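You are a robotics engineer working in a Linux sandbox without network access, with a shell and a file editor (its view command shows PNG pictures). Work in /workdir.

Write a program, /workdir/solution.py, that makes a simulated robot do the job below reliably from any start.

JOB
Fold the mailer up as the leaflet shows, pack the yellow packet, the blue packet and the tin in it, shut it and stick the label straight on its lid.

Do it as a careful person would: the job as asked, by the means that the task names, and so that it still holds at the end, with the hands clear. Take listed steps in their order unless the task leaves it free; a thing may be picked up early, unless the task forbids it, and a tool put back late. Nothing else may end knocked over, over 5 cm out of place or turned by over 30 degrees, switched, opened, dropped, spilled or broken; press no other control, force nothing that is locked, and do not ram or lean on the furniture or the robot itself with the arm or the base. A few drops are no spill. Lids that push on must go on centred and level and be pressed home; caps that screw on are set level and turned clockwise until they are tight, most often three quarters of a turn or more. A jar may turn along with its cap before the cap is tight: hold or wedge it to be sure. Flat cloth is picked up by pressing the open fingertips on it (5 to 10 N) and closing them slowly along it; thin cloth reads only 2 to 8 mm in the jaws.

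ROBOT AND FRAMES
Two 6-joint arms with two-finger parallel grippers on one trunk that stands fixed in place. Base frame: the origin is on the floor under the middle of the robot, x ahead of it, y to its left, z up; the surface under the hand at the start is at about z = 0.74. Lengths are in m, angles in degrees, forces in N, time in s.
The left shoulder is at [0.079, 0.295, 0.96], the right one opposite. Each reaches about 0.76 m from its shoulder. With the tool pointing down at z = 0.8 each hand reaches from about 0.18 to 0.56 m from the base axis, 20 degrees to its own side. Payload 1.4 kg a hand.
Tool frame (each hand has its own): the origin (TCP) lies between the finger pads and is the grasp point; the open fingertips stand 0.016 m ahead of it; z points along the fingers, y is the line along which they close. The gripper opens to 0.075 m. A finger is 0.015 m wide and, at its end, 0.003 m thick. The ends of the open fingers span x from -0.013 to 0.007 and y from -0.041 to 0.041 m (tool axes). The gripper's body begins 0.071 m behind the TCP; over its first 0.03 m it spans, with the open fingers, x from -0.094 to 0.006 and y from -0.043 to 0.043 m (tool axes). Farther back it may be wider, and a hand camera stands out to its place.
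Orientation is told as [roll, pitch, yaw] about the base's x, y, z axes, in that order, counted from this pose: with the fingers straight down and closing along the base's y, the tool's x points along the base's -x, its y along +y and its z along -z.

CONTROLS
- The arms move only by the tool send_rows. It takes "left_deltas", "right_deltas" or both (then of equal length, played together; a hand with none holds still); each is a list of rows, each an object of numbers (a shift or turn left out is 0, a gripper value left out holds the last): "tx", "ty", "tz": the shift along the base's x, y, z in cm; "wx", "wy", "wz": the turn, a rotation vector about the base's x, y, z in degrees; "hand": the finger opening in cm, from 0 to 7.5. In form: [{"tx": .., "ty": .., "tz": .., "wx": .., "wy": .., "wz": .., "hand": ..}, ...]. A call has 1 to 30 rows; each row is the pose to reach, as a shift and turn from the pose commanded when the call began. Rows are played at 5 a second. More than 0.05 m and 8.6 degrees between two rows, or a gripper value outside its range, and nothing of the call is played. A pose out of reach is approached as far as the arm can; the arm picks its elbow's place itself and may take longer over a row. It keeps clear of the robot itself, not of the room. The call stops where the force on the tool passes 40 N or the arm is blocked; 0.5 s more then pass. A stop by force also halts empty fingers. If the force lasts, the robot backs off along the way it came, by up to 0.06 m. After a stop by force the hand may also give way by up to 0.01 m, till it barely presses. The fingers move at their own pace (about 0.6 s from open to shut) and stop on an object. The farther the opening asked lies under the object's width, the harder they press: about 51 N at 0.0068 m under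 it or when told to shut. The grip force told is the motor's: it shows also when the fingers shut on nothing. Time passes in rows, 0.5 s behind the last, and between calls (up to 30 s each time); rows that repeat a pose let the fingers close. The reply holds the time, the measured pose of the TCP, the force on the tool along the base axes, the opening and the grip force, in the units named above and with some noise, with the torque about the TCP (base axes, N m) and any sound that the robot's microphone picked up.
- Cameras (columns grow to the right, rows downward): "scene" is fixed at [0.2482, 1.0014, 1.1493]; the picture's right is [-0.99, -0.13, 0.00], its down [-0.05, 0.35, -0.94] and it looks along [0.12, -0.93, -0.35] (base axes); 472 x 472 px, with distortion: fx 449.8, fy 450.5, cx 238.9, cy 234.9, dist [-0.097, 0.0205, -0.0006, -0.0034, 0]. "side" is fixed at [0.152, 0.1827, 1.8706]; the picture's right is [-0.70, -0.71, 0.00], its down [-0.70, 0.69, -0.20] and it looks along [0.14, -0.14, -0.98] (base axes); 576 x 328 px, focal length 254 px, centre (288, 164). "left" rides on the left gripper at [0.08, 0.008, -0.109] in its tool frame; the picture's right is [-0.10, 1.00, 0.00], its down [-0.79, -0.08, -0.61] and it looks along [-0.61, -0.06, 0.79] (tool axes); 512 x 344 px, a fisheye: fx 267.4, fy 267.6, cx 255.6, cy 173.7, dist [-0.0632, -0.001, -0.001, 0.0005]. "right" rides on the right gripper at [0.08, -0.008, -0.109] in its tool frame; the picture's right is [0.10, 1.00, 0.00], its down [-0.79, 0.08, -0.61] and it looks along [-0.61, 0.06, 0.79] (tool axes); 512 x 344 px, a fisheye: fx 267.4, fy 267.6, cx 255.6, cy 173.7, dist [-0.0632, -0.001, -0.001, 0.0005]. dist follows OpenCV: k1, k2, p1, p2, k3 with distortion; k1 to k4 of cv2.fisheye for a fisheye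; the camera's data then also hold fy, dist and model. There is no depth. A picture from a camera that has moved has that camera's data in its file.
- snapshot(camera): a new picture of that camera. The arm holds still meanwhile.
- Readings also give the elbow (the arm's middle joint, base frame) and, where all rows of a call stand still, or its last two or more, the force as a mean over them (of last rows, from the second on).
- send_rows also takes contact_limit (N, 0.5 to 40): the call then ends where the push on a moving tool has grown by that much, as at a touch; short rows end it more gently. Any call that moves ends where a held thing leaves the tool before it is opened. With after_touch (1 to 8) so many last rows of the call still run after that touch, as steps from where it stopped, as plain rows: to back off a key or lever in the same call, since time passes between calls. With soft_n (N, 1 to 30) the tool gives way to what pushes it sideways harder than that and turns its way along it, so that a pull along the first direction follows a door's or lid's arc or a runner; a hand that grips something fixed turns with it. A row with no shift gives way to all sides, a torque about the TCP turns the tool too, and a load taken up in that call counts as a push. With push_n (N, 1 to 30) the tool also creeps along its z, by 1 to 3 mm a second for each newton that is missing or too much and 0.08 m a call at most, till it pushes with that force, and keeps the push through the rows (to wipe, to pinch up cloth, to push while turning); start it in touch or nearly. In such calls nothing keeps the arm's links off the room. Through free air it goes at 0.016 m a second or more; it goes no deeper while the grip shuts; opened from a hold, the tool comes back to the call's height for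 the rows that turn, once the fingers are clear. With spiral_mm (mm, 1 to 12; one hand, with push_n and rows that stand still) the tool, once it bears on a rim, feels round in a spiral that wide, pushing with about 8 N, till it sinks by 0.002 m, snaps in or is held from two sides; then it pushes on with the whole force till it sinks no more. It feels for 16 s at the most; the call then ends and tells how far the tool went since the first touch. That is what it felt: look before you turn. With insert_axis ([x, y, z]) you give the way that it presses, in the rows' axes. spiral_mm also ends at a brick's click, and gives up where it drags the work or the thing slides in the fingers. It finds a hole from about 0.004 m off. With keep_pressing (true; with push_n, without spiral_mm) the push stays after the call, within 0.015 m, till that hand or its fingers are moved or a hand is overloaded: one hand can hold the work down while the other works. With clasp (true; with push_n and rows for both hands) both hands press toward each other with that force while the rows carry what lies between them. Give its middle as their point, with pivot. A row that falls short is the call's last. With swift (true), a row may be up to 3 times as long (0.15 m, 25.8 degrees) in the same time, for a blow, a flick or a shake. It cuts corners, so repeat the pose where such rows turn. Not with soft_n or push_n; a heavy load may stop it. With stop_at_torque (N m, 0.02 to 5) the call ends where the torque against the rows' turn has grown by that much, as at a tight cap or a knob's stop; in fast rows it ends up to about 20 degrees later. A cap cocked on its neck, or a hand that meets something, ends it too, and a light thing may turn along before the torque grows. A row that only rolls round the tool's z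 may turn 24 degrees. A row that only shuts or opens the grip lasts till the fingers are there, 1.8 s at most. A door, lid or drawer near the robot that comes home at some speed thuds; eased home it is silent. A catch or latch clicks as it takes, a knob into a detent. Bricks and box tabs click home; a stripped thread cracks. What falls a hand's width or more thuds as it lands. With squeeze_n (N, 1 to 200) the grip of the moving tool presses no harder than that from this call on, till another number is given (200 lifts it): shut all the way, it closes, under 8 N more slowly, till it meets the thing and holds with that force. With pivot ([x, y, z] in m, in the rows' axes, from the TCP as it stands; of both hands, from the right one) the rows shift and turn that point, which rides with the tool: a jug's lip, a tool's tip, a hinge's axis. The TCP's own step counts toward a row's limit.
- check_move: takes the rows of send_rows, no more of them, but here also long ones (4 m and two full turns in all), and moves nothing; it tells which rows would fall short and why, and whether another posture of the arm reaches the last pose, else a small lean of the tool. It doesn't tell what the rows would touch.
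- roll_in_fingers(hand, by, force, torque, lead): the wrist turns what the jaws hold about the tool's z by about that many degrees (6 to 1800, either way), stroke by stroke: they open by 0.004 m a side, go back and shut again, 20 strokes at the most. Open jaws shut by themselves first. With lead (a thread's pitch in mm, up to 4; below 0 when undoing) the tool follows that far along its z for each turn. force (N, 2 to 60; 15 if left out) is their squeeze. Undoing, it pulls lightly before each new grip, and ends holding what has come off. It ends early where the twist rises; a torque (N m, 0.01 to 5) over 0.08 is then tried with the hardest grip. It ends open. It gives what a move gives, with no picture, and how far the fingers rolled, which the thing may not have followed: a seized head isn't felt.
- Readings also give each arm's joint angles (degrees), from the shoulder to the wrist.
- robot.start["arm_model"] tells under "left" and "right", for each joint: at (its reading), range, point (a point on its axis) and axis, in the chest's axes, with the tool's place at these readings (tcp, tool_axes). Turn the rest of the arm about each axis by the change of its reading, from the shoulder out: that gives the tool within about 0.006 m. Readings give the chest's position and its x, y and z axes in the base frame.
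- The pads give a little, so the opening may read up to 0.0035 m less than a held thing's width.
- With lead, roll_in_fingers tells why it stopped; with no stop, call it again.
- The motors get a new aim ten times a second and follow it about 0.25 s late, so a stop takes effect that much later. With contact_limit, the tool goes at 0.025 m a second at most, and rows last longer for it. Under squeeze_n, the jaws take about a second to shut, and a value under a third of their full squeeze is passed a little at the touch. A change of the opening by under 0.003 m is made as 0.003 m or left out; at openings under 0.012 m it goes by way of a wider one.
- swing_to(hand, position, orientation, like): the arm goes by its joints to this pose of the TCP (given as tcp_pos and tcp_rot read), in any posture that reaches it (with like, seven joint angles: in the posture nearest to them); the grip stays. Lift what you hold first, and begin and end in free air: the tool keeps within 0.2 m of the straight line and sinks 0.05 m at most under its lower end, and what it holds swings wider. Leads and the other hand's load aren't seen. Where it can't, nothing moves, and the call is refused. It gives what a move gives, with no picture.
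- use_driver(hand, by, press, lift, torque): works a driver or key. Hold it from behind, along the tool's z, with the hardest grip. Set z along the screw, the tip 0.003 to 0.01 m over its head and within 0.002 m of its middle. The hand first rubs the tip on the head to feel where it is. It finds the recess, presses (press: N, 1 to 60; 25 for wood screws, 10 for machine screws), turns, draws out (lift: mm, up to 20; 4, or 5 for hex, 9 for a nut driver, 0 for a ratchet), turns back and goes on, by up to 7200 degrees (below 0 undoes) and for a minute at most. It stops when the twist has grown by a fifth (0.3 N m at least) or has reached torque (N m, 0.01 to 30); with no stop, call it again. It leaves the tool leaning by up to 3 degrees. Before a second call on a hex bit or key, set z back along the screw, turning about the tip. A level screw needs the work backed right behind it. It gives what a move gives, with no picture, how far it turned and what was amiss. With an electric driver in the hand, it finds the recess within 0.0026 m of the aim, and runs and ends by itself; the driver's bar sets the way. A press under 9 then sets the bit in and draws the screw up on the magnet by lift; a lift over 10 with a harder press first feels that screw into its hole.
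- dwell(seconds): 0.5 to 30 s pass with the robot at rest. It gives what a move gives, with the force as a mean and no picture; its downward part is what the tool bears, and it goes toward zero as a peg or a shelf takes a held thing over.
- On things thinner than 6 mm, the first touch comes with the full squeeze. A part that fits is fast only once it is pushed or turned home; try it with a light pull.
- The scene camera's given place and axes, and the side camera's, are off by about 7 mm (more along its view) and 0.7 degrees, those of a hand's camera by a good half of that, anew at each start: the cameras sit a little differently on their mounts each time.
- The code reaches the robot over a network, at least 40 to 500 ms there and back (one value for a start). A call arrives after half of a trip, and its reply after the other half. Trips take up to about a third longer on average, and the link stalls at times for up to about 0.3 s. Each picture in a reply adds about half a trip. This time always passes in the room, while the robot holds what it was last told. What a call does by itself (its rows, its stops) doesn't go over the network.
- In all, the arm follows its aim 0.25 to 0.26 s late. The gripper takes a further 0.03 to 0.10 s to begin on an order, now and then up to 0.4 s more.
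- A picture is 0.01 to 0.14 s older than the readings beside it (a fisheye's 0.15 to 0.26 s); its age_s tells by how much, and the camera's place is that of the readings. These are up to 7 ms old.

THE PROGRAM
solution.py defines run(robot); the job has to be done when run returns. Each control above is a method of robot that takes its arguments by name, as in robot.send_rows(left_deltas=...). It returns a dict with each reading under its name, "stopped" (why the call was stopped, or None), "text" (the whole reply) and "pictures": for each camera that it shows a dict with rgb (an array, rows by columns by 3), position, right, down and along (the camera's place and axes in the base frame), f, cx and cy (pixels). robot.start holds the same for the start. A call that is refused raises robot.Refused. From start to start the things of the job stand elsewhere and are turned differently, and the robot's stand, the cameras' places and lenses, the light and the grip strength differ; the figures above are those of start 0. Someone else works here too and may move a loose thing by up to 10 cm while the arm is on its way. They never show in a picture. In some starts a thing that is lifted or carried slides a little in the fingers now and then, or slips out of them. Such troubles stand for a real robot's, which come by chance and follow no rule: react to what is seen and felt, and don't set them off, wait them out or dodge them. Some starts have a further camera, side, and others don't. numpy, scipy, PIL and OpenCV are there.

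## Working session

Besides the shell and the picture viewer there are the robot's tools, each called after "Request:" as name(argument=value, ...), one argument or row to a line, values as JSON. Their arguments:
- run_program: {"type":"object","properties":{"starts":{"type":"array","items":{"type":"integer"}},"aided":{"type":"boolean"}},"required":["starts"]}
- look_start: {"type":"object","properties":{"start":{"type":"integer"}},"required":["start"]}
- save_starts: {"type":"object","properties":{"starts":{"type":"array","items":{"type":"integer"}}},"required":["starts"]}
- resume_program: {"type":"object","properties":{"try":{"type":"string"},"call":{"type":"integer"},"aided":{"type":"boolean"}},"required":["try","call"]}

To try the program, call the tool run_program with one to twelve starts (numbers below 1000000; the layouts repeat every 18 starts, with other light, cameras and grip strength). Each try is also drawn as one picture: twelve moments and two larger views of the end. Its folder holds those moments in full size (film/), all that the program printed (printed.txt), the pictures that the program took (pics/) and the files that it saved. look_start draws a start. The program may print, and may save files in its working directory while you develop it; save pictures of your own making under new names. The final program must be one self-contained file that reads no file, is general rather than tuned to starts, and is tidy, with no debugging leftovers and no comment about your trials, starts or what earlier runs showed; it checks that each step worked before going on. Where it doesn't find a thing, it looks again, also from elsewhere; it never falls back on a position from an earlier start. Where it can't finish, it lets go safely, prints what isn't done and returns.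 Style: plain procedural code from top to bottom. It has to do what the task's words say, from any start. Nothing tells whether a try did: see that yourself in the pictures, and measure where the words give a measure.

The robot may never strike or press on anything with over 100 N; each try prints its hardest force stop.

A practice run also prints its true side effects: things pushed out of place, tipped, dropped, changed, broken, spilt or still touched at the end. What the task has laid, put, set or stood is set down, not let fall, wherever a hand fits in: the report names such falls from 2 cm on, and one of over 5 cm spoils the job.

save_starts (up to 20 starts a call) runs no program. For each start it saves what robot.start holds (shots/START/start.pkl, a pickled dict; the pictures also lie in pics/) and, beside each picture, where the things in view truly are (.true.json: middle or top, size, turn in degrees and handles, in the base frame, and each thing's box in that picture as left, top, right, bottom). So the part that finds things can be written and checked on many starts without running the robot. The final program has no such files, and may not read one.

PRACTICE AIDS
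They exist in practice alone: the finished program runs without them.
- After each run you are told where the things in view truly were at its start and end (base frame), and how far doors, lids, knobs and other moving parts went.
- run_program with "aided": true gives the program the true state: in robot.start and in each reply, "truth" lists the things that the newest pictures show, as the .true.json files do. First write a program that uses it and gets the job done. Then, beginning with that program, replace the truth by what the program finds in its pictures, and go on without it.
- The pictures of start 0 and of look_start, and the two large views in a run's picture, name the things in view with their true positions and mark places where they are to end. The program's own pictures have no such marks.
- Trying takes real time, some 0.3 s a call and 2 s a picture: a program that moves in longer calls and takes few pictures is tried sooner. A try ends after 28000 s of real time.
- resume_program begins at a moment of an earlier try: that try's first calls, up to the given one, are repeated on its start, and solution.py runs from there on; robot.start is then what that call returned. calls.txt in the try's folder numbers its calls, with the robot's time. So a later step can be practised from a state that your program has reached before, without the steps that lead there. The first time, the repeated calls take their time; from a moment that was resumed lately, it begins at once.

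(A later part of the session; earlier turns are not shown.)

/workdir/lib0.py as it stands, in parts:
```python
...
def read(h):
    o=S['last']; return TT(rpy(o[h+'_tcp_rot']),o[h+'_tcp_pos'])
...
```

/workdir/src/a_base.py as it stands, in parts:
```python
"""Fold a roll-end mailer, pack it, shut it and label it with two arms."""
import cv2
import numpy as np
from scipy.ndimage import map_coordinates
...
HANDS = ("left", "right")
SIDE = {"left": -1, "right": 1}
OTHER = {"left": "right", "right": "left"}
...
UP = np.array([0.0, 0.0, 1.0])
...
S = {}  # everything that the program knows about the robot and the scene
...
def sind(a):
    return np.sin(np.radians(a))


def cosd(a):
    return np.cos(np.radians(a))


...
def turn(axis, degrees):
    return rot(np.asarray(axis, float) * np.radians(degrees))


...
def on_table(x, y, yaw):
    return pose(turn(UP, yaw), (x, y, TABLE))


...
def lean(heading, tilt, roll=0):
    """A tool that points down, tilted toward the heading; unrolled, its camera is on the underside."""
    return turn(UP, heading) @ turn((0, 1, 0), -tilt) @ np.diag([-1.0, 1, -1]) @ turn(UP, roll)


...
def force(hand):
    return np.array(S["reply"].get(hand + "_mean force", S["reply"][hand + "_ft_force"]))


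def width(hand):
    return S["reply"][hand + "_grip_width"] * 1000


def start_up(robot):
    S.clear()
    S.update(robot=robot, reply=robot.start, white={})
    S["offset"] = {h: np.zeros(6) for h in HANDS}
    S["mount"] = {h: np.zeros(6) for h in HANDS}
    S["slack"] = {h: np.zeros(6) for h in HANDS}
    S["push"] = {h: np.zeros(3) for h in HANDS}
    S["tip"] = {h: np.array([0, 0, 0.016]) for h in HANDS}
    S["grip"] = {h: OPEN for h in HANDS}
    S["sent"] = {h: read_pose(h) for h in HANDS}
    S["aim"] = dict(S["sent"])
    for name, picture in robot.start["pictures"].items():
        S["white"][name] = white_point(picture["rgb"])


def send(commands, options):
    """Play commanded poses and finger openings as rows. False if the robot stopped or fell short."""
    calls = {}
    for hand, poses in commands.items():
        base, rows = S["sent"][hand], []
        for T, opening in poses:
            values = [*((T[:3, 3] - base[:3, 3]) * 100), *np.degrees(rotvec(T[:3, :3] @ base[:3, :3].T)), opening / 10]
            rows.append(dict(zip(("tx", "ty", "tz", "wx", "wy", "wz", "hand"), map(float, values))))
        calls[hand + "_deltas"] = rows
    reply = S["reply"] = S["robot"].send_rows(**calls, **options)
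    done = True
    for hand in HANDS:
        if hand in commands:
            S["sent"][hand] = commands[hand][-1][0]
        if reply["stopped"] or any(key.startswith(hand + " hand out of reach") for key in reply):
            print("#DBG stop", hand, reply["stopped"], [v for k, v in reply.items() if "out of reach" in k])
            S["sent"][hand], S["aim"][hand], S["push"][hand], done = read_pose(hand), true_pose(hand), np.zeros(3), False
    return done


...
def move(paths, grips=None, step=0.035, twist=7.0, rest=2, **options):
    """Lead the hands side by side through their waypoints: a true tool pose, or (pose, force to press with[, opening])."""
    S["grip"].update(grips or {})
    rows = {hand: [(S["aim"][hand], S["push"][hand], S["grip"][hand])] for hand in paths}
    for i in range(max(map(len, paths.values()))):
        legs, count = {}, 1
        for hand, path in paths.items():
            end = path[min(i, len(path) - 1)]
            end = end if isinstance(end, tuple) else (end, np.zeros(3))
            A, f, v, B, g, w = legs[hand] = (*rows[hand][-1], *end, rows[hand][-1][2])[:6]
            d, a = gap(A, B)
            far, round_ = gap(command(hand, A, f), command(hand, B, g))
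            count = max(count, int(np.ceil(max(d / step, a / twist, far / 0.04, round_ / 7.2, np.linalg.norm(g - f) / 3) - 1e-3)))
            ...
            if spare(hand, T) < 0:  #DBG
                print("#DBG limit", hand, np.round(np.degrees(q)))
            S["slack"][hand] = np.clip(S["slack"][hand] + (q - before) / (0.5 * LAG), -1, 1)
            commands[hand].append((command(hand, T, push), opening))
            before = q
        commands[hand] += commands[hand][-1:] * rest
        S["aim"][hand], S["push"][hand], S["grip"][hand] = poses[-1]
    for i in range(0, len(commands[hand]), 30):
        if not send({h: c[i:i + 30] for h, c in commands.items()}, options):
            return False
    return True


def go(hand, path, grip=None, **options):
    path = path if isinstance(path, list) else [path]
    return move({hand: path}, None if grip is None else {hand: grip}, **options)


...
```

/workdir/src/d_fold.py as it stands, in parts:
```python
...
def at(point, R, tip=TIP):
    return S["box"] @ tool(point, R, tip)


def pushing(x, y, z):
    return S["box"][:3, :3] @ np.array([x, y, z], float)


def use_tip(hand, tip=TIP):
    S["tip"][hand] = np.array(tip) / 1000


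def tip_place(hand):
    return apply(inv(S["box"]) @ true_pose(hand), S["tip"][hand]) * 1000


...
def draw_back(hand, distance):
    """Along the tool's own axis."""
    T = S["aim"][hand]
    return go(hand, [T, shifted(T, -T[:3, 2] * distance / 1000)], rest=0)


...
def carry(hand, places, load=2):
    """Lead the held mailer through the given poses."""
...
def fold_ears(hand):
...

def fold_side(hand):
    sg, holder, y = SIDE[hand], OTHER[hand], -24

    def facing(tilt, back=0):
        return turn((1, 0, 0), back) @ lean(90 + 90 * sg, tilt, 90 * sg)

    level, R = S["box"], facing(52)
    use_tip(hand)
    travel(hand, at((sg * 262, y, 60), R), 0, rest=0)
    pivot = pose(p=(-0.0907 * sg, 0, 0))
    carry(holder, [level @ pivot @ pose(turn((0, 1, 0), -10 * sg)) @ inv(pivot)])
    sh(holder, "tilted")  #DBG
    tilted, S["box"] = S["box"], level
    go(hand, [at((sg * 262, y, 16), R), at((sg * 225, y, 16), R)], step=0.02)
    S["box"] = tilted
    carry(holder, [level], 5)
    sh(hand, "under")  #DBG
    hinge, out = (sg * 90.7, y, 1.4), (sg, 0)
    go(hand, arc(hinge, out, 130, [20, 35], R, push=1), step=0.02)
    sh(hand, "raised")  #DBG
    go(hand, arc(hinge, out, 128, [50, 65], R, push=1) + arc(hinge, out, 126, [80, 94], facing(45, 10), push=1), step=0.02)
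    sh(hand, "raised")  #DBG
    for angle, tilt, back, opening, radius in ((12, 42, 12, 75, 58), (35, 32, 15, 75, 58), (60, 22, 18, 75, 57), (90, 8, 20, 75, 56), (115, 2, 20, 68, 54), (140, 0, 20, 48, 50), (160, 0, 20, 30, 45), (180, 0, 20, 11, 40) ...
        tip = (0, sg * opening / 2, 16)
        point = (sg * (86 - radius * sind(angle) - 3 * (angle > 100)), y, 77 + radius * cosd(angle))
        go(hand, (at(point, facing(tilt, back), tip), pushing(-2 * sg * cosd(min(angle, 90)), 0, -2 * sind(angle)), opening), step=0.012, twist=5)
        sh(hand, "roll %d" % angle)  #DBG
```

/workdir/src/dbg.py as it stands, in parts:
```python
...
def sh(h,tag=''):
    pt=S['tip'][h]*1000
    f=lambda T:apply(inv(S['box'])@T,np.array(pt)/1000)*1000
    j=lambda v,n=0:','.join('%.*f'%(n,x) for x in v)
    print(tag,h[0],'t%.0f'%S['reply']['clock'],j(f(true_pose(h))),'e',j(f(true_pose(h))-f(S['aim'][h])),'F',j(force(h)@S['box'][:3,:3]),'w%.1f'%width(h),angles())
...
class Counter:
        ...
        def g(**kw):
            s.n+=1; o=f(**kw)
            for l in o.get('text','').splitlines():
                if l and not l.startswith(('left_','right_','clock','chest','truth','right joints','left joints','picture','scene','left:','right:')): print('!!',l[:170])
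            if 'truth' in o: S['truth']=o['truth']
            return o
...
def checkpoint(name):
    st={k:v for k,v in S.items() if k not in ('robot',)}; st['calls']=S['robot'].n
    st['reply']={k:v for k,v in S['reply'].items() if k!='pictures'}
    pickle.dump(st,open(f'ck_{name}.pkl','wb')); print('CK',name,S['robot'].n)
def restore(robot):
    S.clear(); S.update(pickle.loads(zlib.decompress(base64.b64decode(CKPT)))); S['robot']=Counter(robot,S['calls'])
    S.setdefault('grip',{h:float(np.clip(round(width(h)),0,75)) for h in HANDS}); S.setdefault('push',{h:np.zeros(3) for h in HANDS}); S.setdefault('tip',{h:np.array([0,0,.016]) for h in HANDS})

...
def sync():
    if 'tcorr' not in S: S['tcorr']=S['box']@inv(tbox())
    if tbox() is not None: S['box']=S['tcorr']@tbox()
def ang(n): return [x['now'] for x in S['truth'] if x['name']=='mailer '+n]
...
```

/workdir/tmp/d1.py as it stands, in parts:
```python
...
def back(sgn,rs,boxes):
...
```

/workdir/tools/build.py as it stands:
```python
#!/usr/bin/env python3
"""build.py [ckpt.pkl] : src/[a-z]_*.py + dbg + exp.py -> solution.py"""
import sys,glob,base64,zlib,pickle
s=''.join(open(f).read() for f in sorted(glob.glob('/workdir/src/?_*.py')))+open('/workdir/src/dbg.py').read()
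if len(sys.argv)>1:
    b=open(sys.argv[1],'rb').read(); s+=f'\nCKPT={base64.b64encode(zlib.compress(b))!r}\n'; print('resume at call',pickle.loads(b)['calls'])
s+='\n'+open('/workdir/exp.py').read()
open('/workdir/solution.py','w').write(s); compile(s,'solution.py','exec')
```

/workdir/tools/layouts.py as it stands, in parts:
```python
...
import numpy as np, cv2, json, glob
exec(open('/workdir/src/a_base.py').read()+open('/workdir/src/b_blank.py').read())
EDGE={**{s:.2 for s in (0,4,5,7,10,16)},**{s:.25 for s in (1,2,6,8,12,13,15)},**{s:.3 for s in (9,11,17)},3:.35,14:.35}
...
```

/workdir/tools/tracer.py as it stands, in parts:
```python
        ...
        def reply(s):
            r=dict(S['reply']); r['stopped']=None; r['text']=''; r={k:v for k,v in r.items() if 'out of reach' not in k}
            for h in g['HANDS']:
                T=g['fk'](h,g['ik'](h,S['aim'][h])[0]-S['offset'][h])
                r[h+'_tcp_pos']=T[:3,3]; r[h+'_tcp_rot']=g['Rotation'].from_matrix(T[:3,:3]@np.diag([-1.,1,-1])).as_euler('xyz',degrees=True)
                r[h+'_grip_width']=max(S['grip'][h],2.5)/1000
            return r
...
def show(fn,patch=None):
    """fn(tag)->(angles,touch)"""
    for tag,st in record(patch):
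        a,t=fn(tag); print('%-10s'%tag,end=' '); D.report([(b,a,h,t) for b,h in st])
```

```bash
cd /workdir; cat runs/034_start5/printed.txt | cut -c1-170; cat runs/037_start5/printed.txt | cut -c1-170 | head -40; cat runs/024_start15/printed.txt | cut -c1-150 | head -30
```

```text
lifted r t=141 [ -28.3 -124.9    9.7] err [-0.3  0.4 -2.5] F [ 0.5 -4.1 -1.3] w40.3 lid=1 bw=1 | [0.397, -0.002, 0.745] 6.0 t2
swung r t=144 [ -27.7 -125.3   10.7] err [ 0.3 -0.  -1.5] F [ 2.4 -3.6 -1.5] w40.3 lid=1 bw=1 | [0.397, -0.002, 0.745] 6.0 t2
held r t=157 [ -27.5 -104.8    9.9] err [ 0.5  0.2 -0.1] F [-0.6 -0.  -2.6] w40.2 fw=15 bw=1 lid=1 | [0.399, -0.002, 0.743] 7.0 t1
up r t=160 [-28.  -57.6  48.4] err [-0.  -3.6 -5. ] F [ 1.4 -4.2 -0.1] w40.2 fw=85 | [0.399, -0.001, 0.741] 7.0 t0
over r t=177 [-10.  -18.9  29. ] err [  0.  -10.    1.6] F [-1.7 -4.7  9.9] w0.0 fw=140 lfe=-11 rfe=-11 | [0.399, -0.002, 0.741] 7.0 t0
done r t=180 [-10.2 -15.6  28.9] err [-0.2 -6.6  1.5] F [-1.5 -3.3  7.4] w0.0 fw=141 lfe=-10 rfe=-10 | [0.399, 0.002, 0.741] 7.0 t0
CK front 68
lifted l t=192 [ -1.3 300.   12.6] err [-1.3  0.1 -0.8] F [-0.4  3.6 -1.3] w40.3 fw=142 lfe=-10 lid=2 rfe=-10 bw=1 | [0.399, 0.002, 0.741] 7.0 t0
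swung l t=195 [  1.  300.2  12.7] err [ 1.   0.4 -0.7] F [ 1.6  3.4 -1.2] w40.3 fw=142 lfe=-11 lid=2 rfe=-11 bw=1 | [0.399, 0.002, 0.741] 7.0 t0
up l t=203 [ -0.6 -28.6 205.7] err [-0.6 -0.2  0.4] F [-1.7  1.7  0.1] w40.0 fw=141 tf=4 bw=106 lid=9 lfe=-11 rfe=-11 | [0.399, 0.003, 0.741] 6.0 t0
off l t=206 [ -1.8 191.4 238.3] err [-1.8 -0.1 -1.3] F [-0.8 -0.5 -0.8] w40.0 fw=141 lfe=-11 tf=1 bw=46 rfe=-11 | [0.399, 0.004, 0.741] 6.0 t0
behind l t=212 [ -0.1 104.   24.5] err [-0.1 -1.  -1.5] F [0.1 0.6 1.2] w0.0 fw=141 bw=46 lid=1 lfe=-11 rfe=-11 | [0.399, 0.004, 0.741] 6.0 t0
over l t=214 [-0.9 87.9 42.1] err [-0.9  2.3 -4.4] F [ 0.6  0.6 -1.6] w0.0 fw=141 bw=56 lid=1 lfe=-11 rfe=-11 | [0.399, 0.004, 0.741] 6.0 t0
over l t=215 [-0.9 68.9 50.6] err [-0.9  0.6 -3.9] F [-0.6  2.1 -2.1] w0.0 fw=142 bw=78 lid=1 lfe=-11 rfe=-11 | [0.399, 0.004, 0.741] 6.0 t0
over l t=217 [-0.9 53.2 52.5] err [-0.9  3.9 -3.7] F [ 0.1  2.6 -1.2] w0.0 fw=142 bw=96 lid=1 lfe=-11 rfe=-11 | [0.399, 0.004, 0.741] 6.0 t0
over l t=219 [-1.  39.6 49.2] err [-1.   4.4 -3.9] F [-1.7  3.4  1.7] w0.0 fw=142 bw=111 lid=1 lfe=-11 rfe=-11 | [0.399, 0.004, 0.741] 6.0 t0
over l t=220 [-0.9 27.7 42.2] err [-0.9  5.3 -4.2] F [-1.6  3.8  1.8] w0.0 fw=141 bw=127 lid=1 lfe=-10 rfe=-10 | [0.399, 0.004, 0.741] 6.0 t0
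over l t=222 [-0.7 20.1 39. ] err [-0.7  2.9 -3.3] F [-1.1  2.6  1.8] w0.0 fw=118 bw=134 lid=1 lfe=-1 tf=1 rfe=-1 | [0.4, 0.002, 0.741] 6.0 t0
over l t=224 [-0.2 14.7 37.4] err [-0.2  2.9  0.6] F [-0.8  3.4  4.8] w0.0 bw=136 fw=100 lid=1 lfe=-1 lbe=-2 rbe=-2 rfe=-1 tf=1 | [0.401, -0.002, 0.741] 6.0 t0
over l t=226 [ 3.5  1.9 33.9] err [ 3.5 -2.6  8.4] F [-1.5  2.6  7.3] w0.0 bw=138 fw=84 lid=1 lfe=-1 tf=1 lbe=-5 rbe=-5 rfe=-1 | [0.406, -0.015, 0.741] 6.0 t0
done l t=232 [-10.6 126.5  94.4] err [-3.2  1.7  0.3] F [-0.6 -0.6 -1.2] w0.0 fw=84 lid=1 lfe=-1 tf=1 bw=76 rfe=-1 lbe=-1 | [0.405, -0.027, 0.741] 7.0 t0
CK back 91
swung l t195 1,300,13 e 1,0,0 F 1,4,-0 w40.3 fw=142 lfe=-11 rfe=-11 |399 2 741 7 t0
up l t203 -0,-29,206 e -0,-0,0 F -2,2,-0 w40.0 fw=141 tf=4 bw=106 lid=9 lfe=-11 rfe=-11 |399 3 741 7 t0
off l t206 -2,192,238 e -2,0,-1 F -0,-0,-1 w40.0 fw=142 lfe=-11 bw=46 rfe=-11 |399 4 741 7 t0
behind l t212 -0,104,24 e -0,-1,-2 F 0,-0,1 w0.0 fw=141 bw=46 lfe=-11 rfe=-11 |399 4 741 7 t0
over l t226 -0,15,33 e -0,6,0 F -1,3,10 w0.0 bw=138 fw=89 lbe=-5 rbe=-5 |401 -3 741 6 t0
over l t237 -0,14,32 e -0,6,-0 F -0,2,8 w0.0 bw=140 fw=88 lbe=-7 rbe=-7 |401 -3 741 6 t0
done l t243 -11,127,94 e -4,2,-0 F -0,-1,-0 w0.0 fw=84 bw=80 |400 -3 741 7 t0
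CK back 92
grasp l t258 -33,-54,38 e 0,0,0 F -0,0,0 w2.1 fw=90 bw=78 |401 -4 741 7 t0
carried l t265 -35,-57,36 e -2,-3,-2 F 0,0,-1 w2.1 fw=90 bw=71 |400 162 742 -82 t0
CK held 99
ear r t274 88,-20,25 e 1,-3,-2 F 2,-2,1 w0.0 rfe=87 fw=90 bw=71 |404 167 742 -80 t0
ear r t278 58,-25,15 e -1,4,0 F 1,1,1 w0.0 rfe=144 fw=90 bw=71 |403 167 742 -81 t0
ear r t289 86,15,25 e -2,-2,-2 F 0,2,-2 w0.0 rbe=91 rfe=80 fw=91 bw=78 |399 166 742 -81 t0
ear r t292 59,30,15 e 1,1,0 F 1,-1,1 w0.0 rbe=136 fw=90 rfe=80 bw=73 |399 166 742 -81 t0
ears r t294 159,17,43 e 2,-0,-4 F -1,-1,-1 w0.0 fw=90 rbe=75 rfe=80 bw=71 |399 166 742 -81 t0
CK ears 109
tilted l t300 -35,-52,37 e -4,-2,-1 F 3,-0,5 w2.1 fw=90 low=3 bw=71 rfe=80 lwt=4 |400 168 756 -81 t6
under r t304 227,-23,15 e 2,-1,-1 F 1,1,-0 w0.0 riw=7 fw=90 rwt=7 row=8 bw=71 rfe=80 |402 165 743 -81 t1
raised r t306 199,-21,73 e 2,1,-3 F 1,1,-2 w0.0 riw=11 fw=89 rwt=12 row=27 rfe=81 bw=71 rbe=75 |403 164 744 -81 t1
raised r t309 80,-24,128 e -2,-2,1 F 2,-3,1 w0.0 riw=8 fw=90 rwt=10 rfe=90 row=90 rbe=90 bw=70 |403 164 744 -81 t1
roll 12 r t310 94,-22,111 e -2,-1,4 F 0,1,1 w54.9 riw=12 fw=90 rwt=14 rfe=90 row=90 rbe=90 bw=70 |403 164 744 -81 t1
roll 50 r t312 74,-22,97 e -0,-2,1 F 2,-2,2 w54.8 riw=19 rwt=40 fw=90 rfe=90 row=90 rbe=91 bw=70 |403 164 744 -81 t1
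roll 90 r t315 67,-22,80 e 1,-1,7 F 3,-3,3 w54.8 riw=27 rwt=61 fw=90 rfe=90 row=90 rbe=94 bw=70 |403 164 744 -81 t1
roll 115 r t316 69,-21,76 e 1,0,19 F 4,-4,7 w50.0 riw=32 rwt=63 fw=90 rfe=90 row=90 rbe=94 bw=70 |403 164 743 -81 t1
roll 140 r t318 75,-19,75 e 1,3,30 F 2,-1,12 w36.0 rwt=64 riw=36 fw=90 rfe=90 row=90 rbe=94 bw=70 |403 164 743 -81 t1
roll 180 r t320 89,-17,75 e 1,5,38 F -0,0,12 w10.4 rwt=65 fw=90 riw=71 rfe=90 row=90 rbe=95 bw=70 |403 165 743 -81 t1
pinch r t321 88,-18,75 e 1,4,38 F 2,-2,13 w7.7 rwt=60 fw=90 rfe=90 riw=96 row=90 rbe=93 bw=70 |403 165 743 -80 t1
CK pinch 122
14 r t323 90,-18,78 e 2,4,41 F -1,1,2 w14.6 rwt=48 fw=90 riw=79 rfe=89 row=88 rbe=89 bw=70 |403 165 743 -81 t1
end r t327 89,-38,103 e 1,1,-2 F -1,2,-1 w29.5 fw=90 riw=57 rwt=38 rfe=87 row=62 rbe=77 bw=70 |403 164 743 -81 t1
CK side 126
rwt=21 riw=3 row=123 
row=123 rwt=21 riw=3 
riw=2 rwt=17 row=81 
riw=2 rwt=17 row=81 
riw=2 rwt=17 row=81 
```

```bash
cd /workdir; cat > exp.py <<'E'
def run(robot):
    restore(robot); robot=S['robot']; sync(); sg=1; hand='right'
    def facing(tilt, back=0):
        return turn((1, 0, 0), back) @ lean(90 + 90 * sg, tilt, 90 * sg)
    def sh2(t):
        a=[ang('right '+n)[0] if ang('right '+n) else np.nan for n in('outer wall','wall top','inner wall')]; c=np.cumsum(a)
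        ax=[np.round(np.degrees(np.arccos(abs(np.array(x['axis'])[2])/np.linalg.norm(x['axis']))),1) for x in S['truth'] if x['name']=='mailer right front ear']
        print(t,'t%.1f w%.1f'%(S['reply']['clock'],width(hand)),a,'X %.2f z %.2f'%(90.8+cosd(c)@[73.08,6.6,73.9],1.5+sind(c)@[73.08,6.6,73.9]),force(hand).round(),tip_place(hand).round(),ang('front wall'),ang('back wall'),ax)
    use_tip(hand)
    go(hand,at((87.5,17,30),facing(0,40)),24); sh2('open')
    T=at((87.5,17,26),facing(0,40))
    go(hand,T,step=.002); sh2('touch')
    use_tip(hand,(6,0,-66))
    for f in (8,15,20,24,27,30):
        ok=go(hand,(T,pushing(0,0,-f)),rest=3); sh2('press %d'%f)
        if not ok: break
    go(hand,T); sh2('off')
    use_tip(hand)
    go(hand,at((87.5,17,35),facing(0,40)),30); sh2('open'); checkpoint('palm')
E
python3 tools/build.py runs/048_start5/ck_palm.pkl
```

```text
resume at call 164
```

Request:
resume_program(
  try="048_start5",
  call=164,
  aided=true,
)

```text
start 5: the program ran to its end; ended at 438 s after 10 calls; force stops 0; side effects: refill lid is still touched; refill flap is still touched; refill left dust is still touched; picture: runs/049_start5/film.png
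truly, at the start (base frame, m): mailer middle [0.397, -0.002, 0.741], turned 6.0 degrees; packet middle [0.563, 0.312, 0.748], turned 127.0 degrees; mailer inside top [0.397, 0.002, 0.743], turned 6.0 degrees; packet middle [0.331, 0.41, 0.748], turned 55.0 degrees; tin middle [0.487, 0.504, 0.748], turned 121.0 degrees; label middle [0.266, -0.317, 0.815], turned -97.0 degrees; label feeder middle [0.304, -0.322, 0.777], turned -97.0 degrees; mailer tuck flap middle [0.369, 0.261, 0.741], turned to -0.0 degrees (shut 90.0, open 0.0); mailer left lid wing middle [0.272, 0.164, 0.741], turned to 0.0 degrees (shut 90.0, open 0.0); mailer lid middle [0.378, 0.176, 0.741], turned to -0.0 degrees (shut 90.0, open 0.0); mailer left back ear middle [0.277, 0.074, 0.741], turned to 0.0 degrees (shut 90.0, open 0.0); mailer back wall middle [0.388, 0.088, 0.741], turned to -0.0 degrees (shut 90.0, open 0.0); mailer right lid wing middle [0.484, 0.187, 0.741], turned to 0.0 degrees (shut 90.0, open 0.0); mailer right back ear middle [0.499, 0.098, 0.741], turned to 0.0 degrees (shut 90.0, open 0.0); mailer left outer wall middle [0.27, -0.016, 0.741], turned to -0.0 degrees (shut 90.0, open 0.0); mailer left front ear middle [0.296, -0.103, 0.741], turned to -0.0 degrees (shut 90.0, open 0.0)
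truly, at the end (base frame, m): mailer middle [0.416, 0.172, 0.741], turned -81.0 degrees; packet middle [0.563, 0.312, 0.748], turned 127.0 degrees; mailer inside top [0.42, 0.172, 0.743], turned -81.0 degrees; packet middle [0.32, 0.433, 0.748], turned 40.0 degrees; tin middle [0.487, 0.504, 0.748], turned 121.0 degrees; label middle [0.266, -0.317, 0.815], turned -97.0 degrees; mailer right outer wall middle [0.43, 0.082, 0.778], turned to 89.6 degrees (shut 90.0, open 0.0); mailer right inner wall middle [0.429, 0.089, 0.779], turned to 89.9 degrees (shut 90.0, open 0.0); mailer right back ear middle [0.459, 0.09, 0.777], turned to 89.5 degrees (shut 90.0, open 0.0); mailer right wall top middle [0.429, 0.085, 0.815], turned to 89.6 degrees (shut 90.0, open 0.0); mailer right front ear middle [0.398, 0.08, 0.777], turned to 89.5 degrees (shut 90.0, open 0.0); mailer left lid wing middle [0.451, 0.285, 0.866], turned to 0.3 degrees (shut 90.0, open 0.0); mailer tuck flap middle [0.463, 0.179, 0.952], turned to 0.8 degrees (shut 90.0, open 0.0); mailer lid middle [0.468, 0.18, 0.867], turned to 3.3 degrees (shut 90.0, open 0.0); mailer right lid wing middle [0.484, 0.075, 0.866], turned to 0.0 degrees (shut 90.0, open 0.0); mailer back wall middle [0.469, 0.18, 0.778], turned to 89.3 degrees (shut 90.0, open 0.0)
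truly, parts that move: mailer tuck flap turns from 90 (shut) to 0 (open) degrees: -0 at the start, -0 to 0.8 on the way, 0.8 at the end; mailer left lid wing turns from 90 (shut) to 0 (open) degrees: 0 at the start, -0.3 to 0.5 on the way, 0.3 at the end; mailer lid turns from 90 (shut) to 0 (open) degrees: -0 at the start, -0 to 4 on the way, 3.3 at the end; mailer left back ear turns from 90 (shut) to 0 (open) degrees: 0 at the start, 0 to 0 on the way, 0 at the end; mailer back wall turns from 90 (shut) to 0 (open) degrees: -0 at the start, -0 to 90.6 on the way, 89.3 at the end; mailer right lid wing turns from 90 (shut) to 0 (open) degrees: 0 at the start, 0 to 0 on the way, 0 at the end; mailer right back ear turns from 90 (shut) to 0 (open) degrees: 0 at the start, 0 to 90 on the way, 89.5 at the end; mailer left outer wall turns from 90 (shut) to 0 (open) degrees: -0 at the start, -0 to -0 on the way, -0 at the end
open t419.9 w24.4 [89.8, 74.0, 105.3] X 83.56 z 2.53 [ 1.  1. -1.] [89. 18. 28.] [] [89.0] [np.float64(7.6)]
touch t421.6 w24.4 [89.8, 74.0, 105.3] X 83.56 z 2.53 [-1. -2.  1.] [89. 18. 25.] [] [89.0] [np.float64(7.6)]
!! heard: click, click
press 8 t423.8 w24.4 [89.7, 80.5, 98.9] X 83.52 z 1.81 [1. 2. 8.] [ 90. -41.  79.] [87.7] [89.1] [np.float64(2.4)]
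press 15 t426.0 w24.3 [89.7, 80.9, 98.8] X 83.90 z 1.76 [-0.  0. 14.] [ 90. -42.  77.] [87.9] [89.2] [np.float64(2.4)]
press 20 t427.9 w24.3 [89.7, 85.6, 94.7] X 84.60 z 1.22 [ 0.  0. 17.] [ 90. -43.  76.] [87.9] [89.2] [np.float64(2.4)]
press 24 t429.9 w24.3 [89.6, 90.4, 90.0] X 84.71 z 0.68 [ 1.  1. 21.] [ 91. -45.  73.] [87.9] [89.2] [np.float64(2.4)]
press 27 t431.5 w24.3 [89.6, 90.4, 89.9] X 84.58 z 0.68 [ 1.  1. 24.] [ 92. -46.  71.] [87.9] [89.3] [np.float64(2.4)]
press 30 t433.2 w24.3 [89.6, 90.5, 89.9] X 84.71 z 0.67 [ 1.  1. 27.] [ 91. -46.  71.] [87.9] [89.3] [np.float64(2.4)]
off t436.5 w24.4 [89.6, 89.6, 89.9] X 83.55 z 0.78 [ 0.  0. -0.] [ 90. -40.  80.] [87.9] [89.3] [np.float64(2.4)]
open t438.1 w30.4 [89.6, 89.6, 89.9] X 83.55 z 0.78 [ 0.  0. -1.] [89. 17. 32.] [] [89.3] [np.float64(2.4)]
CK palm 174
```

```bash
cd /workdir
grep -h "left the tool" runs/04*/printed.txt | head -5; cat runs/042_start5/printed.txt | cut -c1-150; sed -n '/^def run/,$p' runs/042_start5/solution.py; sed -n '/^def run/,$p' runs/041_start5/solution.py;  cat tmp/t1.py
```

```text
#DBG stop left stopped in row 3 (right hand): the held thing left the tool; the commanded pose is now the measured one []
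#DBG stop right stopped in row 3 (right hand): the held thing left the tool; the commanded pose is now the measured one []
#DBG stop left stopped in row 3 (right hand): the held thing left the tool; the commanded pose is now the measured one []
#DBG stop right stopped in row 3 (right hand): the held thing left the tool; the commanded pose is now the measured one []
!! stopped in row 3 (right hand): the held thing left the tool; the commanded pose is now the measured one
set l t317 -62,53,159 e -0,-1,1 F 0,-2,5 w2.1 rbe=75 rfe=80 |409 167 742 -81 t0
tilted l t322 -61,57,168 e 1,3,10 F 2,-2,6 w2.1 lid=4 bw=87 |410 169 766 -81 t10
under r t326 227,-27,13 e 2,-3,-3 F 0,0,-1 w0.0 riw=4 rwt=4 row=8 rfe=80 bw=89 rbe=75 |409 168 742 -81 t0
raised r t328 197,-26,73 e -0,-2,-3 F 1,1,-1 w0.0 riw=11 rwt=12 lid=4 row=25 rfe=80 rbe=76 |409 168 741 -81 t0
raised r t331 79,-24,130 e -3,0,3 F 1,-2,0 w0.0 riw=6 rwt=7 lid=5 rfe=90 row=90 rbe=90 fw=81 |409 168 741 -81 t0
roll 12 r t333 97,-21,111 e -5,-2,2 F 0,0,1 w75.0 riw=11 rwt=12 lid=5 rfe=90 row=90 rbe=90 fw=81 |409 168 741 -81 t0
roll 35 r t335 85,-21,105 e 0,-2,-0 F 2,-0,1 w74.9 riw=14 rwt=26 rfe=90 lid=5 row=90 rbe=90 fw=81 |409 168 741 -81 t0
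roll 60 r t337 71,-22,91 e -1,-2,-1 F 3,-2,1 w74.9 rwt=52 riw=14 rfe=90 row=90 lid=5 rbe=90 fw=81 |409 168 741 -81 t0
roll 90 r t339 68,-24,71 e 1,-2,-2 F 3,-2,2 w75.0 rwt=72 riw=24 rfe=90 row=90 rbe=90 lid=5 fw=81 |409 168 741 -81 t0
roll 115 r t340 67,-25,54 e -1,-2,1 F 3,-3,2 w68.3 rfe=90 riw=42 rwt=76 row=90 rbe=90 lid=5 fw=82 |409 168 741 -81 t0
roll 140 r t342 69,-23,42 e -6,1,3 F 1,-1,2 w47.9 rfe=90 riw=56 rwt=79 row=90 rbe=90 fw=82 lid=5 bw=86 |409 168 741 -81 t0
roll 160 r t344 77,-23,36 e -5,1,1 F -2,1,1 w30.0 rfe=90 riw=74 row=90 rwt=82 rbe=90 lid=5 fw=82 bw=86 |409 168 741 -81 t0
#DBG stop left stopped in row 3 (right hand): the held thing left the tool; the commanded pose is now the measured one []
#DBG stop right stopped in row 3 (right hand): the held thing left the tool; the commanded pose is now the measured one []
roll 180 r t346 86,-22,36 e 0,0,0 F -2,2,-0 w14.5 rfe=89 riw=105 row=90 rwt=69 rbe=89 lid=4 fw=83 |410 167 742 -81 t0
CK pinch 131
8 r t347 87,-22,36 e 1,1,-1 F -2,2,0 w8.7 rfe=90 riw=110 row=90 rwt=70 rbe=90 lid=4 fw=83 |410 169 742 -81 t0
30 r t349 85,-21,36 e -1,1,-0 F -1,0,-0 w29.7 rfe=89 riw=96 row=89 rwt=67 rbe=89 lid=4 fw=83 |410 168 742 -81 t0
CK side 133
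def run(robot):
    restore(robot); robot=S['robot']; sync()
    go('left',(at((-62,54,158),turn((1,0,0),1)@lean(0,30,180)),-4*UP),step=.005); sh('left','set'); sync()
    fold_side('right'); checkpoint('pinch')
    go('right',S['aim']['right'],8); sh('right','8'); go('right',S['aim']['right'],30);  sh('right','30'); checkpoint('side')
def run(robot):
    restore(robot); robot=S['robot']; sync()
    go('left',S['aim']['left'],45); draw_back('left',70); sh('left','free')
    go('left',at((-170,-20,210),lean(10,25,-40)),rest=0)
    hold_lid('left'); sync(); checkpoint('lid')
    fold_side('right'); checkpoint('pinch'); look('scene')
    go('right',S['aim']['right'],8); sh('right','8'); go('right',S['aim']['right'],30);  sh('right','30'); checkpoint('side')
import sys; sys.path.insert(0,'/workdir/tools')
from tracer import *
def fn(tag):
    a={'front':86,'back':90,'right front ear':85,'right back ear':85}
    side={'right '+k:3 for k in('outer','top','inner','front ear','back ear')}
    return a,{'left':{'front':3*(tag=='free'),'lid':3*(tag!='free'),'tuck':3*(tag!='free'),'left wing':3*(tag!='free')},'right':side}
show(fn)
```

```bash
cd /workdir; python3 - <<'E'
s=open('src/a_base.py').read()
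s=s.replace('''import cv2
import numpy as np''','''import re

import cv2
import numpy as np''')
s=s.replace('''    S["grip"].update(grips or {})
    rows = {hand''','''    S["grip"].update(grips or {})
    resting = {hand: [(S["aim"][hand], S["push"][hand])] for hand in HANDS}
    rows = {hand''')
s=s.replace('''        if not send({h: c[i:i + 30] for h, c in commands.items()}, options):
            return False
    return True
''','''        if not send({h: c[i:i + 30] for h, c in commands.items()}, options):
            slip = re.search(r"row (\\d+).*left the tool", S["reply"]["stopped"] or "")
            if not slip:
                return False
            left = {h: poses[min(i + int(slip[1]), len(poses) - 1):] for h, poses in rows.items()}
            return move(resting | left, {h: left[h][0][2] for h in left}, step, twist, rest, **options)
    return True
''')
s=s.replace('''    done = True
    for hand in HANDS:''','''    S["clicks"] += len(re.findall("click", "".join(re.findall("heard:.*", reply["text"]))))
    done = True
    for hand in HANDS:''')
s=s.replace("reply=robot.start, white={})","reply=robot.start, white={}, clicks=0)")
open('src/a_base.py','w').write(s)
s=open('src/d_fold.py').read()
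s=s.replace('''def fold_side(hand):
    sg, holder, y = SIDE[hand], OTHER[hand], -24

    def facing(tilt, back=0):
        return turn((1, 0, 0), back) @ lean(90 + 90 * sg, tilt, 90 * sg)

    level, R = S["box"], facing(52)
''','''def astride(hand, tilt, back=0):
    """The jaws across the hand's own side wall, tilted toward the mailer's middle and toward its back."""
    return turn((1, 0, 0), back) @ lean(90 + 90 * SIDE[hand], tilt, 90 * SIDE[hand])


def seat_tabs(hand):
    """Lever the inner wall's foot over its slots, then press the wall home with the palm while the jaws let go."""
    sg, clicks = SIDE[hand], S["clicks"]
    use_tip(hand)
    go(hand, [(at((87.5 * sg, 17, 34), astride(hand, 0, 40)), np.zeros(3), 14.5)], step=0.012, twist=5, rest=0)
    levered = at((93 * sg, 17, 24), astride(hand, -11, 40))
    go(hand, levered, step=0.003, twist=3)
    sh(hand, "levered")  #DBG
    use_tip(hand, (6, 0, -66))
    go(hand, (levered, -20 * UP), rest=3)
    sh(hand, "hooked")  #DBG
    upright = at((87.5 * sg, 17, 25), astride(hand, 0, 40))
    go(hand, [(upright, -20 * UP, 24), (upright, -25 * UP, 24)], twist=3, rest=4)
    sh(hand, "home")  #DBG
    go(hand, upright)
    use_tip(hand)
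    return S["clicks"] - clicks


def fold_side(hand):
    sg, holder, y = SIDE[hand], OTHER[hand], -24

    def facing(tilt, back=0):
        return astride(hand, tilt, back)

    level, R = S["box"], facing(52)
''')
s=s.replace("(160, 0, 20, 30, 45), (180, 0, 20, 11, 40))","(160, 0, 20, 30, 45), (176, 0, 24, 16, 40))")
s=s.replace('''step=0.012, twist=5)
        sh(hand, "roll %d" % angle)  #DBG''','''step=0.012, twist=5, rest=0)
        sh(hand, "roll %d" % angle)  #DBG''')
open('src/d_fold.py','w').write(s)
s=open('src/dbg.py').read()
s=s.replace("    S.setdefault('grip'","    S.setdefault('clicks',0); S.setdefault('grip'")
open('src/dbg.py','w').write(s)
E
cat > exp.py <<'E'
PLACE=(.403,.116,-83)
def run(robot):
    restore(robot); robot=S['robot']; sync()
    go('right',at((87.5,10,36),astride('right',0,35))); go('right',S['aim']['right'],0); sh('right','hold')
    go('left',S['aim']['left'],45); draw_back('left',70); sh('left','free')
    go('left',at((-190,0,210),lean(10,25,-40)),rest=0)
    sync()
    carry('right',[on_table(*PLACE)]); sh('right','carried'); sync(); checkpoint('swap')
    fold_ears('left'); sync(); checkpoint('ears')
    fold_side('left'); checkpoint('rolled')
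    print('clicks',seat_tabs('left')); sh('left','seated'); checkpoint('seated')
E
python3 tools/build.py runs/049_start5/ck_palm.pkl; python3 tools/dry.py
cat > tmp/t2.py <<'E'
import sys; sys.path.insert(0,'/workdir/tools')
from tracer import *
def fn(tag):
    a={'front':88,'back':90,'right front ear':90,'right back ear':90,'right outer':90,'right top':90,'right inner':90}
    side=lambda h:{h+' '+k:3 for k in('outer','top','inner','front ear','back ear')}
    return a,{'right':side('right'),'left':side('left')|({'lid':3,'tuck':3,'left wing':3} if tag in('free','hold') else {})}
for P in eval(sys.argv[1]):
    print(P); show(fn,lambda g:g.update(PLACE=P))
E
python3 tmp/t2.py "[(.403,.116,-83)]"
```

```text
resume at call 174
limits: 0 [] [] {'left': 13, 'right': 51}
(0.403, 0.116, -83)
hold       l joint=29(q6)@0  r card=7(right wing)@0  r joint=48(far)@0
free       l joint=17(q4)@5  r card=7(right wing)@0  r joint=48(far)@0
carried    l card=13(tuck)@0  l joint=9(q4)@9  r card=-3(lid)@17  r joint=48(far)@0
ear        l card=2(left wing)@28  l table=41@28  l plate=16@17  l joint=15(q3)@21  r card=7(right wing)@0
ear        l card=-6(left wing)@0  l table=17@1  l joint=29(q5)@1  r card=7(right wing)@0
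ear        l card=-6(left wing)@0  l table=28@0  l joint=23(q4)@16  r card=7(right wing)@0
ear        l card=3(left wing)@1  l table=14@1  l joint=36(q5)@0  r card=7(right wing)@0
ears       l card=4(left wing)@0  l table=22@0  l joint=30(q5)@5  r card=7(right wing)@0
tilted     l card=54(left wing)@0  l table=49@1  l joint=18(q4)@12  r card=7(right wing)@12
under      l table=30@2  l joint=20(q4)@0  r card=7(right wing)@5
raised     l table=45@0  l joint=29(q4)@3  r card=7(right wing)@0
raised     l card=17(left wing)@7  l joint=30(q4)@0  r card=7(right wing)@0
roll 12    l card=15(left wing)@0  l joint=45(q5)@0  r card=7(right wing)@0
roll 35    l card=7(tuck)@1  l joint=48(q3)@1  r card=7(right wing)@0
roll 60    l card=5(tuck)@0  l joint=46(q3)@1  r card=7(right wing)@0
roll 90    l card=9(tuck)@0  l joint=46(q3)@0  r card=7(right wing)@0  hands=57@1
roll 115   l card=11(left wing)@0  l joint=48(q3)@0  r card=7(right wing)@0  hands=44@0
roll 140   l card=11(front)@0  l joint=47(q3)@0  r card=7(right wing)@0  hands=54@0
roll 160   l card=10(front)@0  l joint=45(q3)@0  r card=7(right wing)@0
roll 176   l card=8(front)@0  l joint=41(q3)@0  r card=7(right wing)@0
levered    l card=8(lid)@4  l table=43@4  l joint=33(q3)@2  r card=7(right wing)@0
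hooked     l card=8(lid)@0  l table=43@0  l joint=39(q3)@0  r card=7(right wing)@0
home       l card=7(lid)@0  l table=47@0  l joint=33(q3)@1  r card=7(right wing)@0
seated     l card=9(lid)@0  l table=50@0  l joint=33(q3)@0  r card=7(right wing)@0
```

Request:
resume_program(
  try="049_start5",
  call=174,
  aided=true,
)

```text
start 5: the program ran to its end; ended at 519 s after 35 calls; force stops 0; side effects: refill left front ear is still touched; refill right side is still touched; refill right inner is still touched; picture: runs/050_start5/film.png
truly, at the start (base frame, m): mailer middle [0.397, -0.002, 0.741], turned 6.0 degrees; packet middle [0.563, 0.312, 0.748], turned 127.0 degrees; mailer inside top [0.397, 0.002, 0.743], turned 6.0 degrees; packet middle [0.331, 0.41, 0.748], turned 55.0 degrees; tin middle [0.487, 0.504, 0.748], turned 121.0 degrees; label middle [0.266, -0.317, 0.815], turned -97.0 degrees; label feeder middle [0.304, -0.322, 0.777], turned -97.0 degrees; mailer tuck flap middle [0.369, 0.261, 0.741], turned to -0.0 degrees (shut 90.0, open 0.0); mailer left lid wing middle [0.272, 0.164, 0.741], turned to 0.0 degrees (shut 90.0, open 0.0); mailer lid middle [0.378, 0.176, 0.741], turned to -0.0 degrees (shut 90.0, open 0.0); mailer left back ear middle [0.277, 0.074, 0.741], turned to 0.0 degrees (shut 90.0, open 0.0); mailer back wall middle [0.388, 0.088, 0.741], turned to -0.0 degrees (shut 90.0, open 0.0); mailer right lid wing middle [0.484, 0.187, 0.741], turned to 0.0 degrees (shut 90.0, open 0.0); mailer right back ear middle [0.499, 0.098, 0.741], turned to 0.0 degrees (shut 90.0, open 0.0); mailer left outer wall middle [0.27, -0.016, 0.741], turned to -0.0 degrees (shut 90.0, open 0.0); mailer left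 front ear middle [0.296, -0.103, 0.741], turned to -0.0 degrees (shut 90.0, open 0.0)
truly, at the end (base frame, m): mailer middle [0.404, 0.117, 0.741], turned -83.0 degrees; packet middle [0.563, 0.312, 0.748], turned 127.0 degrees; mailer inside top [0.408, 0.118, 0.743], turned -83.0 degrees; packet middle [0.32, 0.433, 0.748], turned 40.0 degrees; tin middle [0.487, 0.504, 0.748], turned 121.0 degrees; label middle [0.266, -0.317, 0.815], turned -97.0 degrees; mailer right inner wall middle [0.414, 0.034, 0.779], turned to 90.8 degrees (shut 90.0, open 0.0); mailer right outer wall middle [0.415, 0.027, 0.778], turned to 90.1 degrees (shut 90.0, open 0.0); mailer right wall top middle [0.414, 0.031, 0.815], turned to 89.6 degrees (shut 90.0, open 0.0); mailer left front ear middle [0.362, 0.205, 0.777], turned to 79.6 degrees (shut 90.0, open 0.0); mailer right back ear middle [0.446, 0.034, 0.778], turned to 89.6 degrees (shut 90.0, open 0.0); mailer right front ear middle [0.384, 0.027, 0.777], turned to 89.6 degrees (shut 90.0, open 0.0); mailer left back ear middle [0.426, 0.218, 0.778], turned to 64.7 degrees (shut 90.0, open 0.0); mailer left outer wall middle [0.388, 0.243, 0.746], turned to 7.4 degrees (shut 90.0, open 0.0); mailer left wall top middle [0.384, 0.282, 0.753], turned to 28.3 degrees (shut 90.0, open 0.0); mailer right lid wing middle [0.476, 0.019, 0.866], turned to -1.1 degrees (shut 90.0, open 0.0)
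truly, parts that move: mailer tuck flap turns from 90 (shut) to 0 (open) degrees: -0 at the start, -0 to 0.8 on the way, 0.8 at the end; mailer left lid wing turns from 90 (shut) to 0 (open) degrees: 0 at the start, 0 to 0.5 on the way, 0.3 at the end; mailer lid turns from 90 (shut) to 0 (open) degrees: -0 at the start, -0 to 4 on the way, 1 at the end; mailer left back ear turns from 90 (shut) to 0 (open) degrees: 0 at the start, -1.7 to 134.4 on the way, 64.7 at the end; mailer back wall turns from 90 (shut) to 0 (open) degrees: -0 at the start, -0 to 89.4 on the way, 86.6 at the end; mailer right lid wing turns from 90 (shut) to 0 (open) degrees: 0 at the start, -1.2 to 0 on the way, -1.1 at the end; mailer right back ear turns from 90 (shut) to 0 (open) degrees: 0 at the start, 0 to 90 on the way, 89.6 at the end; mailer left outer wall turns from 90 (shut) to 0 (open) degrees: -0 at the start, -0 to 7.4 on the way, 7.4 at the end
8,17,46 e -0,-0,-1 F 1,-1,-0 w0.0 riw=91 row=90 rwt=90 rbe=90 rfe=90 lbe=74 lfe=75 |403 116 741 -82 t0
CK ears 190
tilted r t486 87,11,37 e 3,2,1 F -1,2,3 w8.7 riw=91 row=90 rwt=89 rbe=90 rfe=90 bw=89 fw=88 |403 115 755 -82 t9
under l t490 -225,-26,14 e 0,-2,-2 F -1,1,-1 w0.0 riw=91 row=90 rwt=89 rbe=90 rfe=90 liw=5 lwt=5 bw=89 fw=88 |403 116 741 -82 t0
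raised l t492 -197,-24,72 e -0,0,-4 F -1,0,-2 w0.0 riw=90 row=90 rwt=90 rbe=90 liw=14 rfe=90 lwt=19 bw=88 fw=88 |403 116 742 -82 t0
raised l t495 -78,-25,126 e 4,-1,-1 F -1,2,-0 w0.0 riw=91 row=90 rwt=90 rbe=90 rfe=90 lfe=75 bw=86 fw=87 |403 116 741 -83 t0
roll 12 l t496 -97,-22,109 e 5,-3,-1 F 1,-1,1 w74.9 riw=91 row=90 rwt=90 rbe=90 rfe=90 lfe=75 lbe=74 bw=86 |403 116 741 -83 t0
roll 35 l t498 -80,-21,105 e 5,-2,-1 F -1,2,0 w74.9 riw=91 row=90 rwt=90 rbe=90 rfe=90 lfe=75 lbe=74 bw=87 |403 116 741 -83 t0
roll 60 l t499 -70,-24,88 e 1,-5,-4 F -0,3,-1 w74.9 riw=91 row=90 rwt=90 rbe=90 rfe=90 lfe=75 lbe=74 fw=87 |403 116 741 -83 t0
roll 90 l t501 -70,-28,67 e -3,-6,-5 F -1,-0,-0 w74.9 riw=91 row=90 rwt=90 rbe=90 rfe=90 lfe=75 lbe=74 fw=87 low=7 |403 116 741 -83 t0
roll 115 l t502 -71,-29,48 e -3,-6,-5 F -1,-0,1 w67.9 riw=91 row=90 rwt=90 rbe=90 lfe=75 rfe=90 fw=87 lbe=74 low=7 |403 116 741 -83 t0
roll 140 l t504 -77,-26,35 e -2,-2,-3 F 0,1,0 w47.8 riw=91 row=90 lfe=78 rwt=90 rbe=90 rfe=90 lbe=74 low=7 fw=88 |403 116 741 -83 t0
roll 160 l t505 -85,-28,31 e -3,-4,-4 F -0,-0,0 w29.8 riw=91 row=90 lfe=79 rwt=90 rbe=90 rfe=90 low=7 lbe=74 fw=88 lwt=28 |403 116 741 -83 t0
roll 176 l t507 -90,-26,35 e -2,-2,-2 F 1,-0,1 w15.8 riw=91 row=90 lfe=80 rwt=90 rbe=90 rfe=90 low=7 lbe=74 fw=88 lwt=28 |403 116 741 -83 t0
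CK rolled 204
levered l t511 -95,17,24 e -2,-0,-0 F -1,-1,1 w15.8 riw=91 row=90 rwt=90 rbe=90 lbe=65 lfe=84 rfe=90 low=7 lwt=28 |404 117 741 -83 t0
!! left hand out of reach, approached as far as the arm can: row 1 (row 1: the arm would meet the other arm; short by 0.009 m and 2.0 degrees)
#DBG stop left None ['row 1 (row 1: the arm would meet the other arm; short by 0.009 m and 2.0 degrees)']
hooked l t512 -79,-40,82 e 0,0,0 F -1,1,1 w15.8 riw=91 row=90 rwt=90 rbe=90 lbe=65 lfe=84 rfe=90 low=7 lwt=28 |404 117 741 -83 t0
home l t515 -87,-53,72 e 1,-13,-12 F 5,2,16 w23.6 riw=91 row=90 rwt=90 lfe=89 rbe=90 rfe=90 lbe=65 low=7 lwt=28 fw=89 |404 117 742 -83 t0
clicks 0
seated l t518 -90,12,21 e -2,-5,-4 F 0,0,-2 w24.0 riw=91 row=90 rwt=90 lfe=80 rbe=90 rfe=90 lbe=65 low=7 lwt=28 |404 117 741 -83 t0
CK seated 209
```

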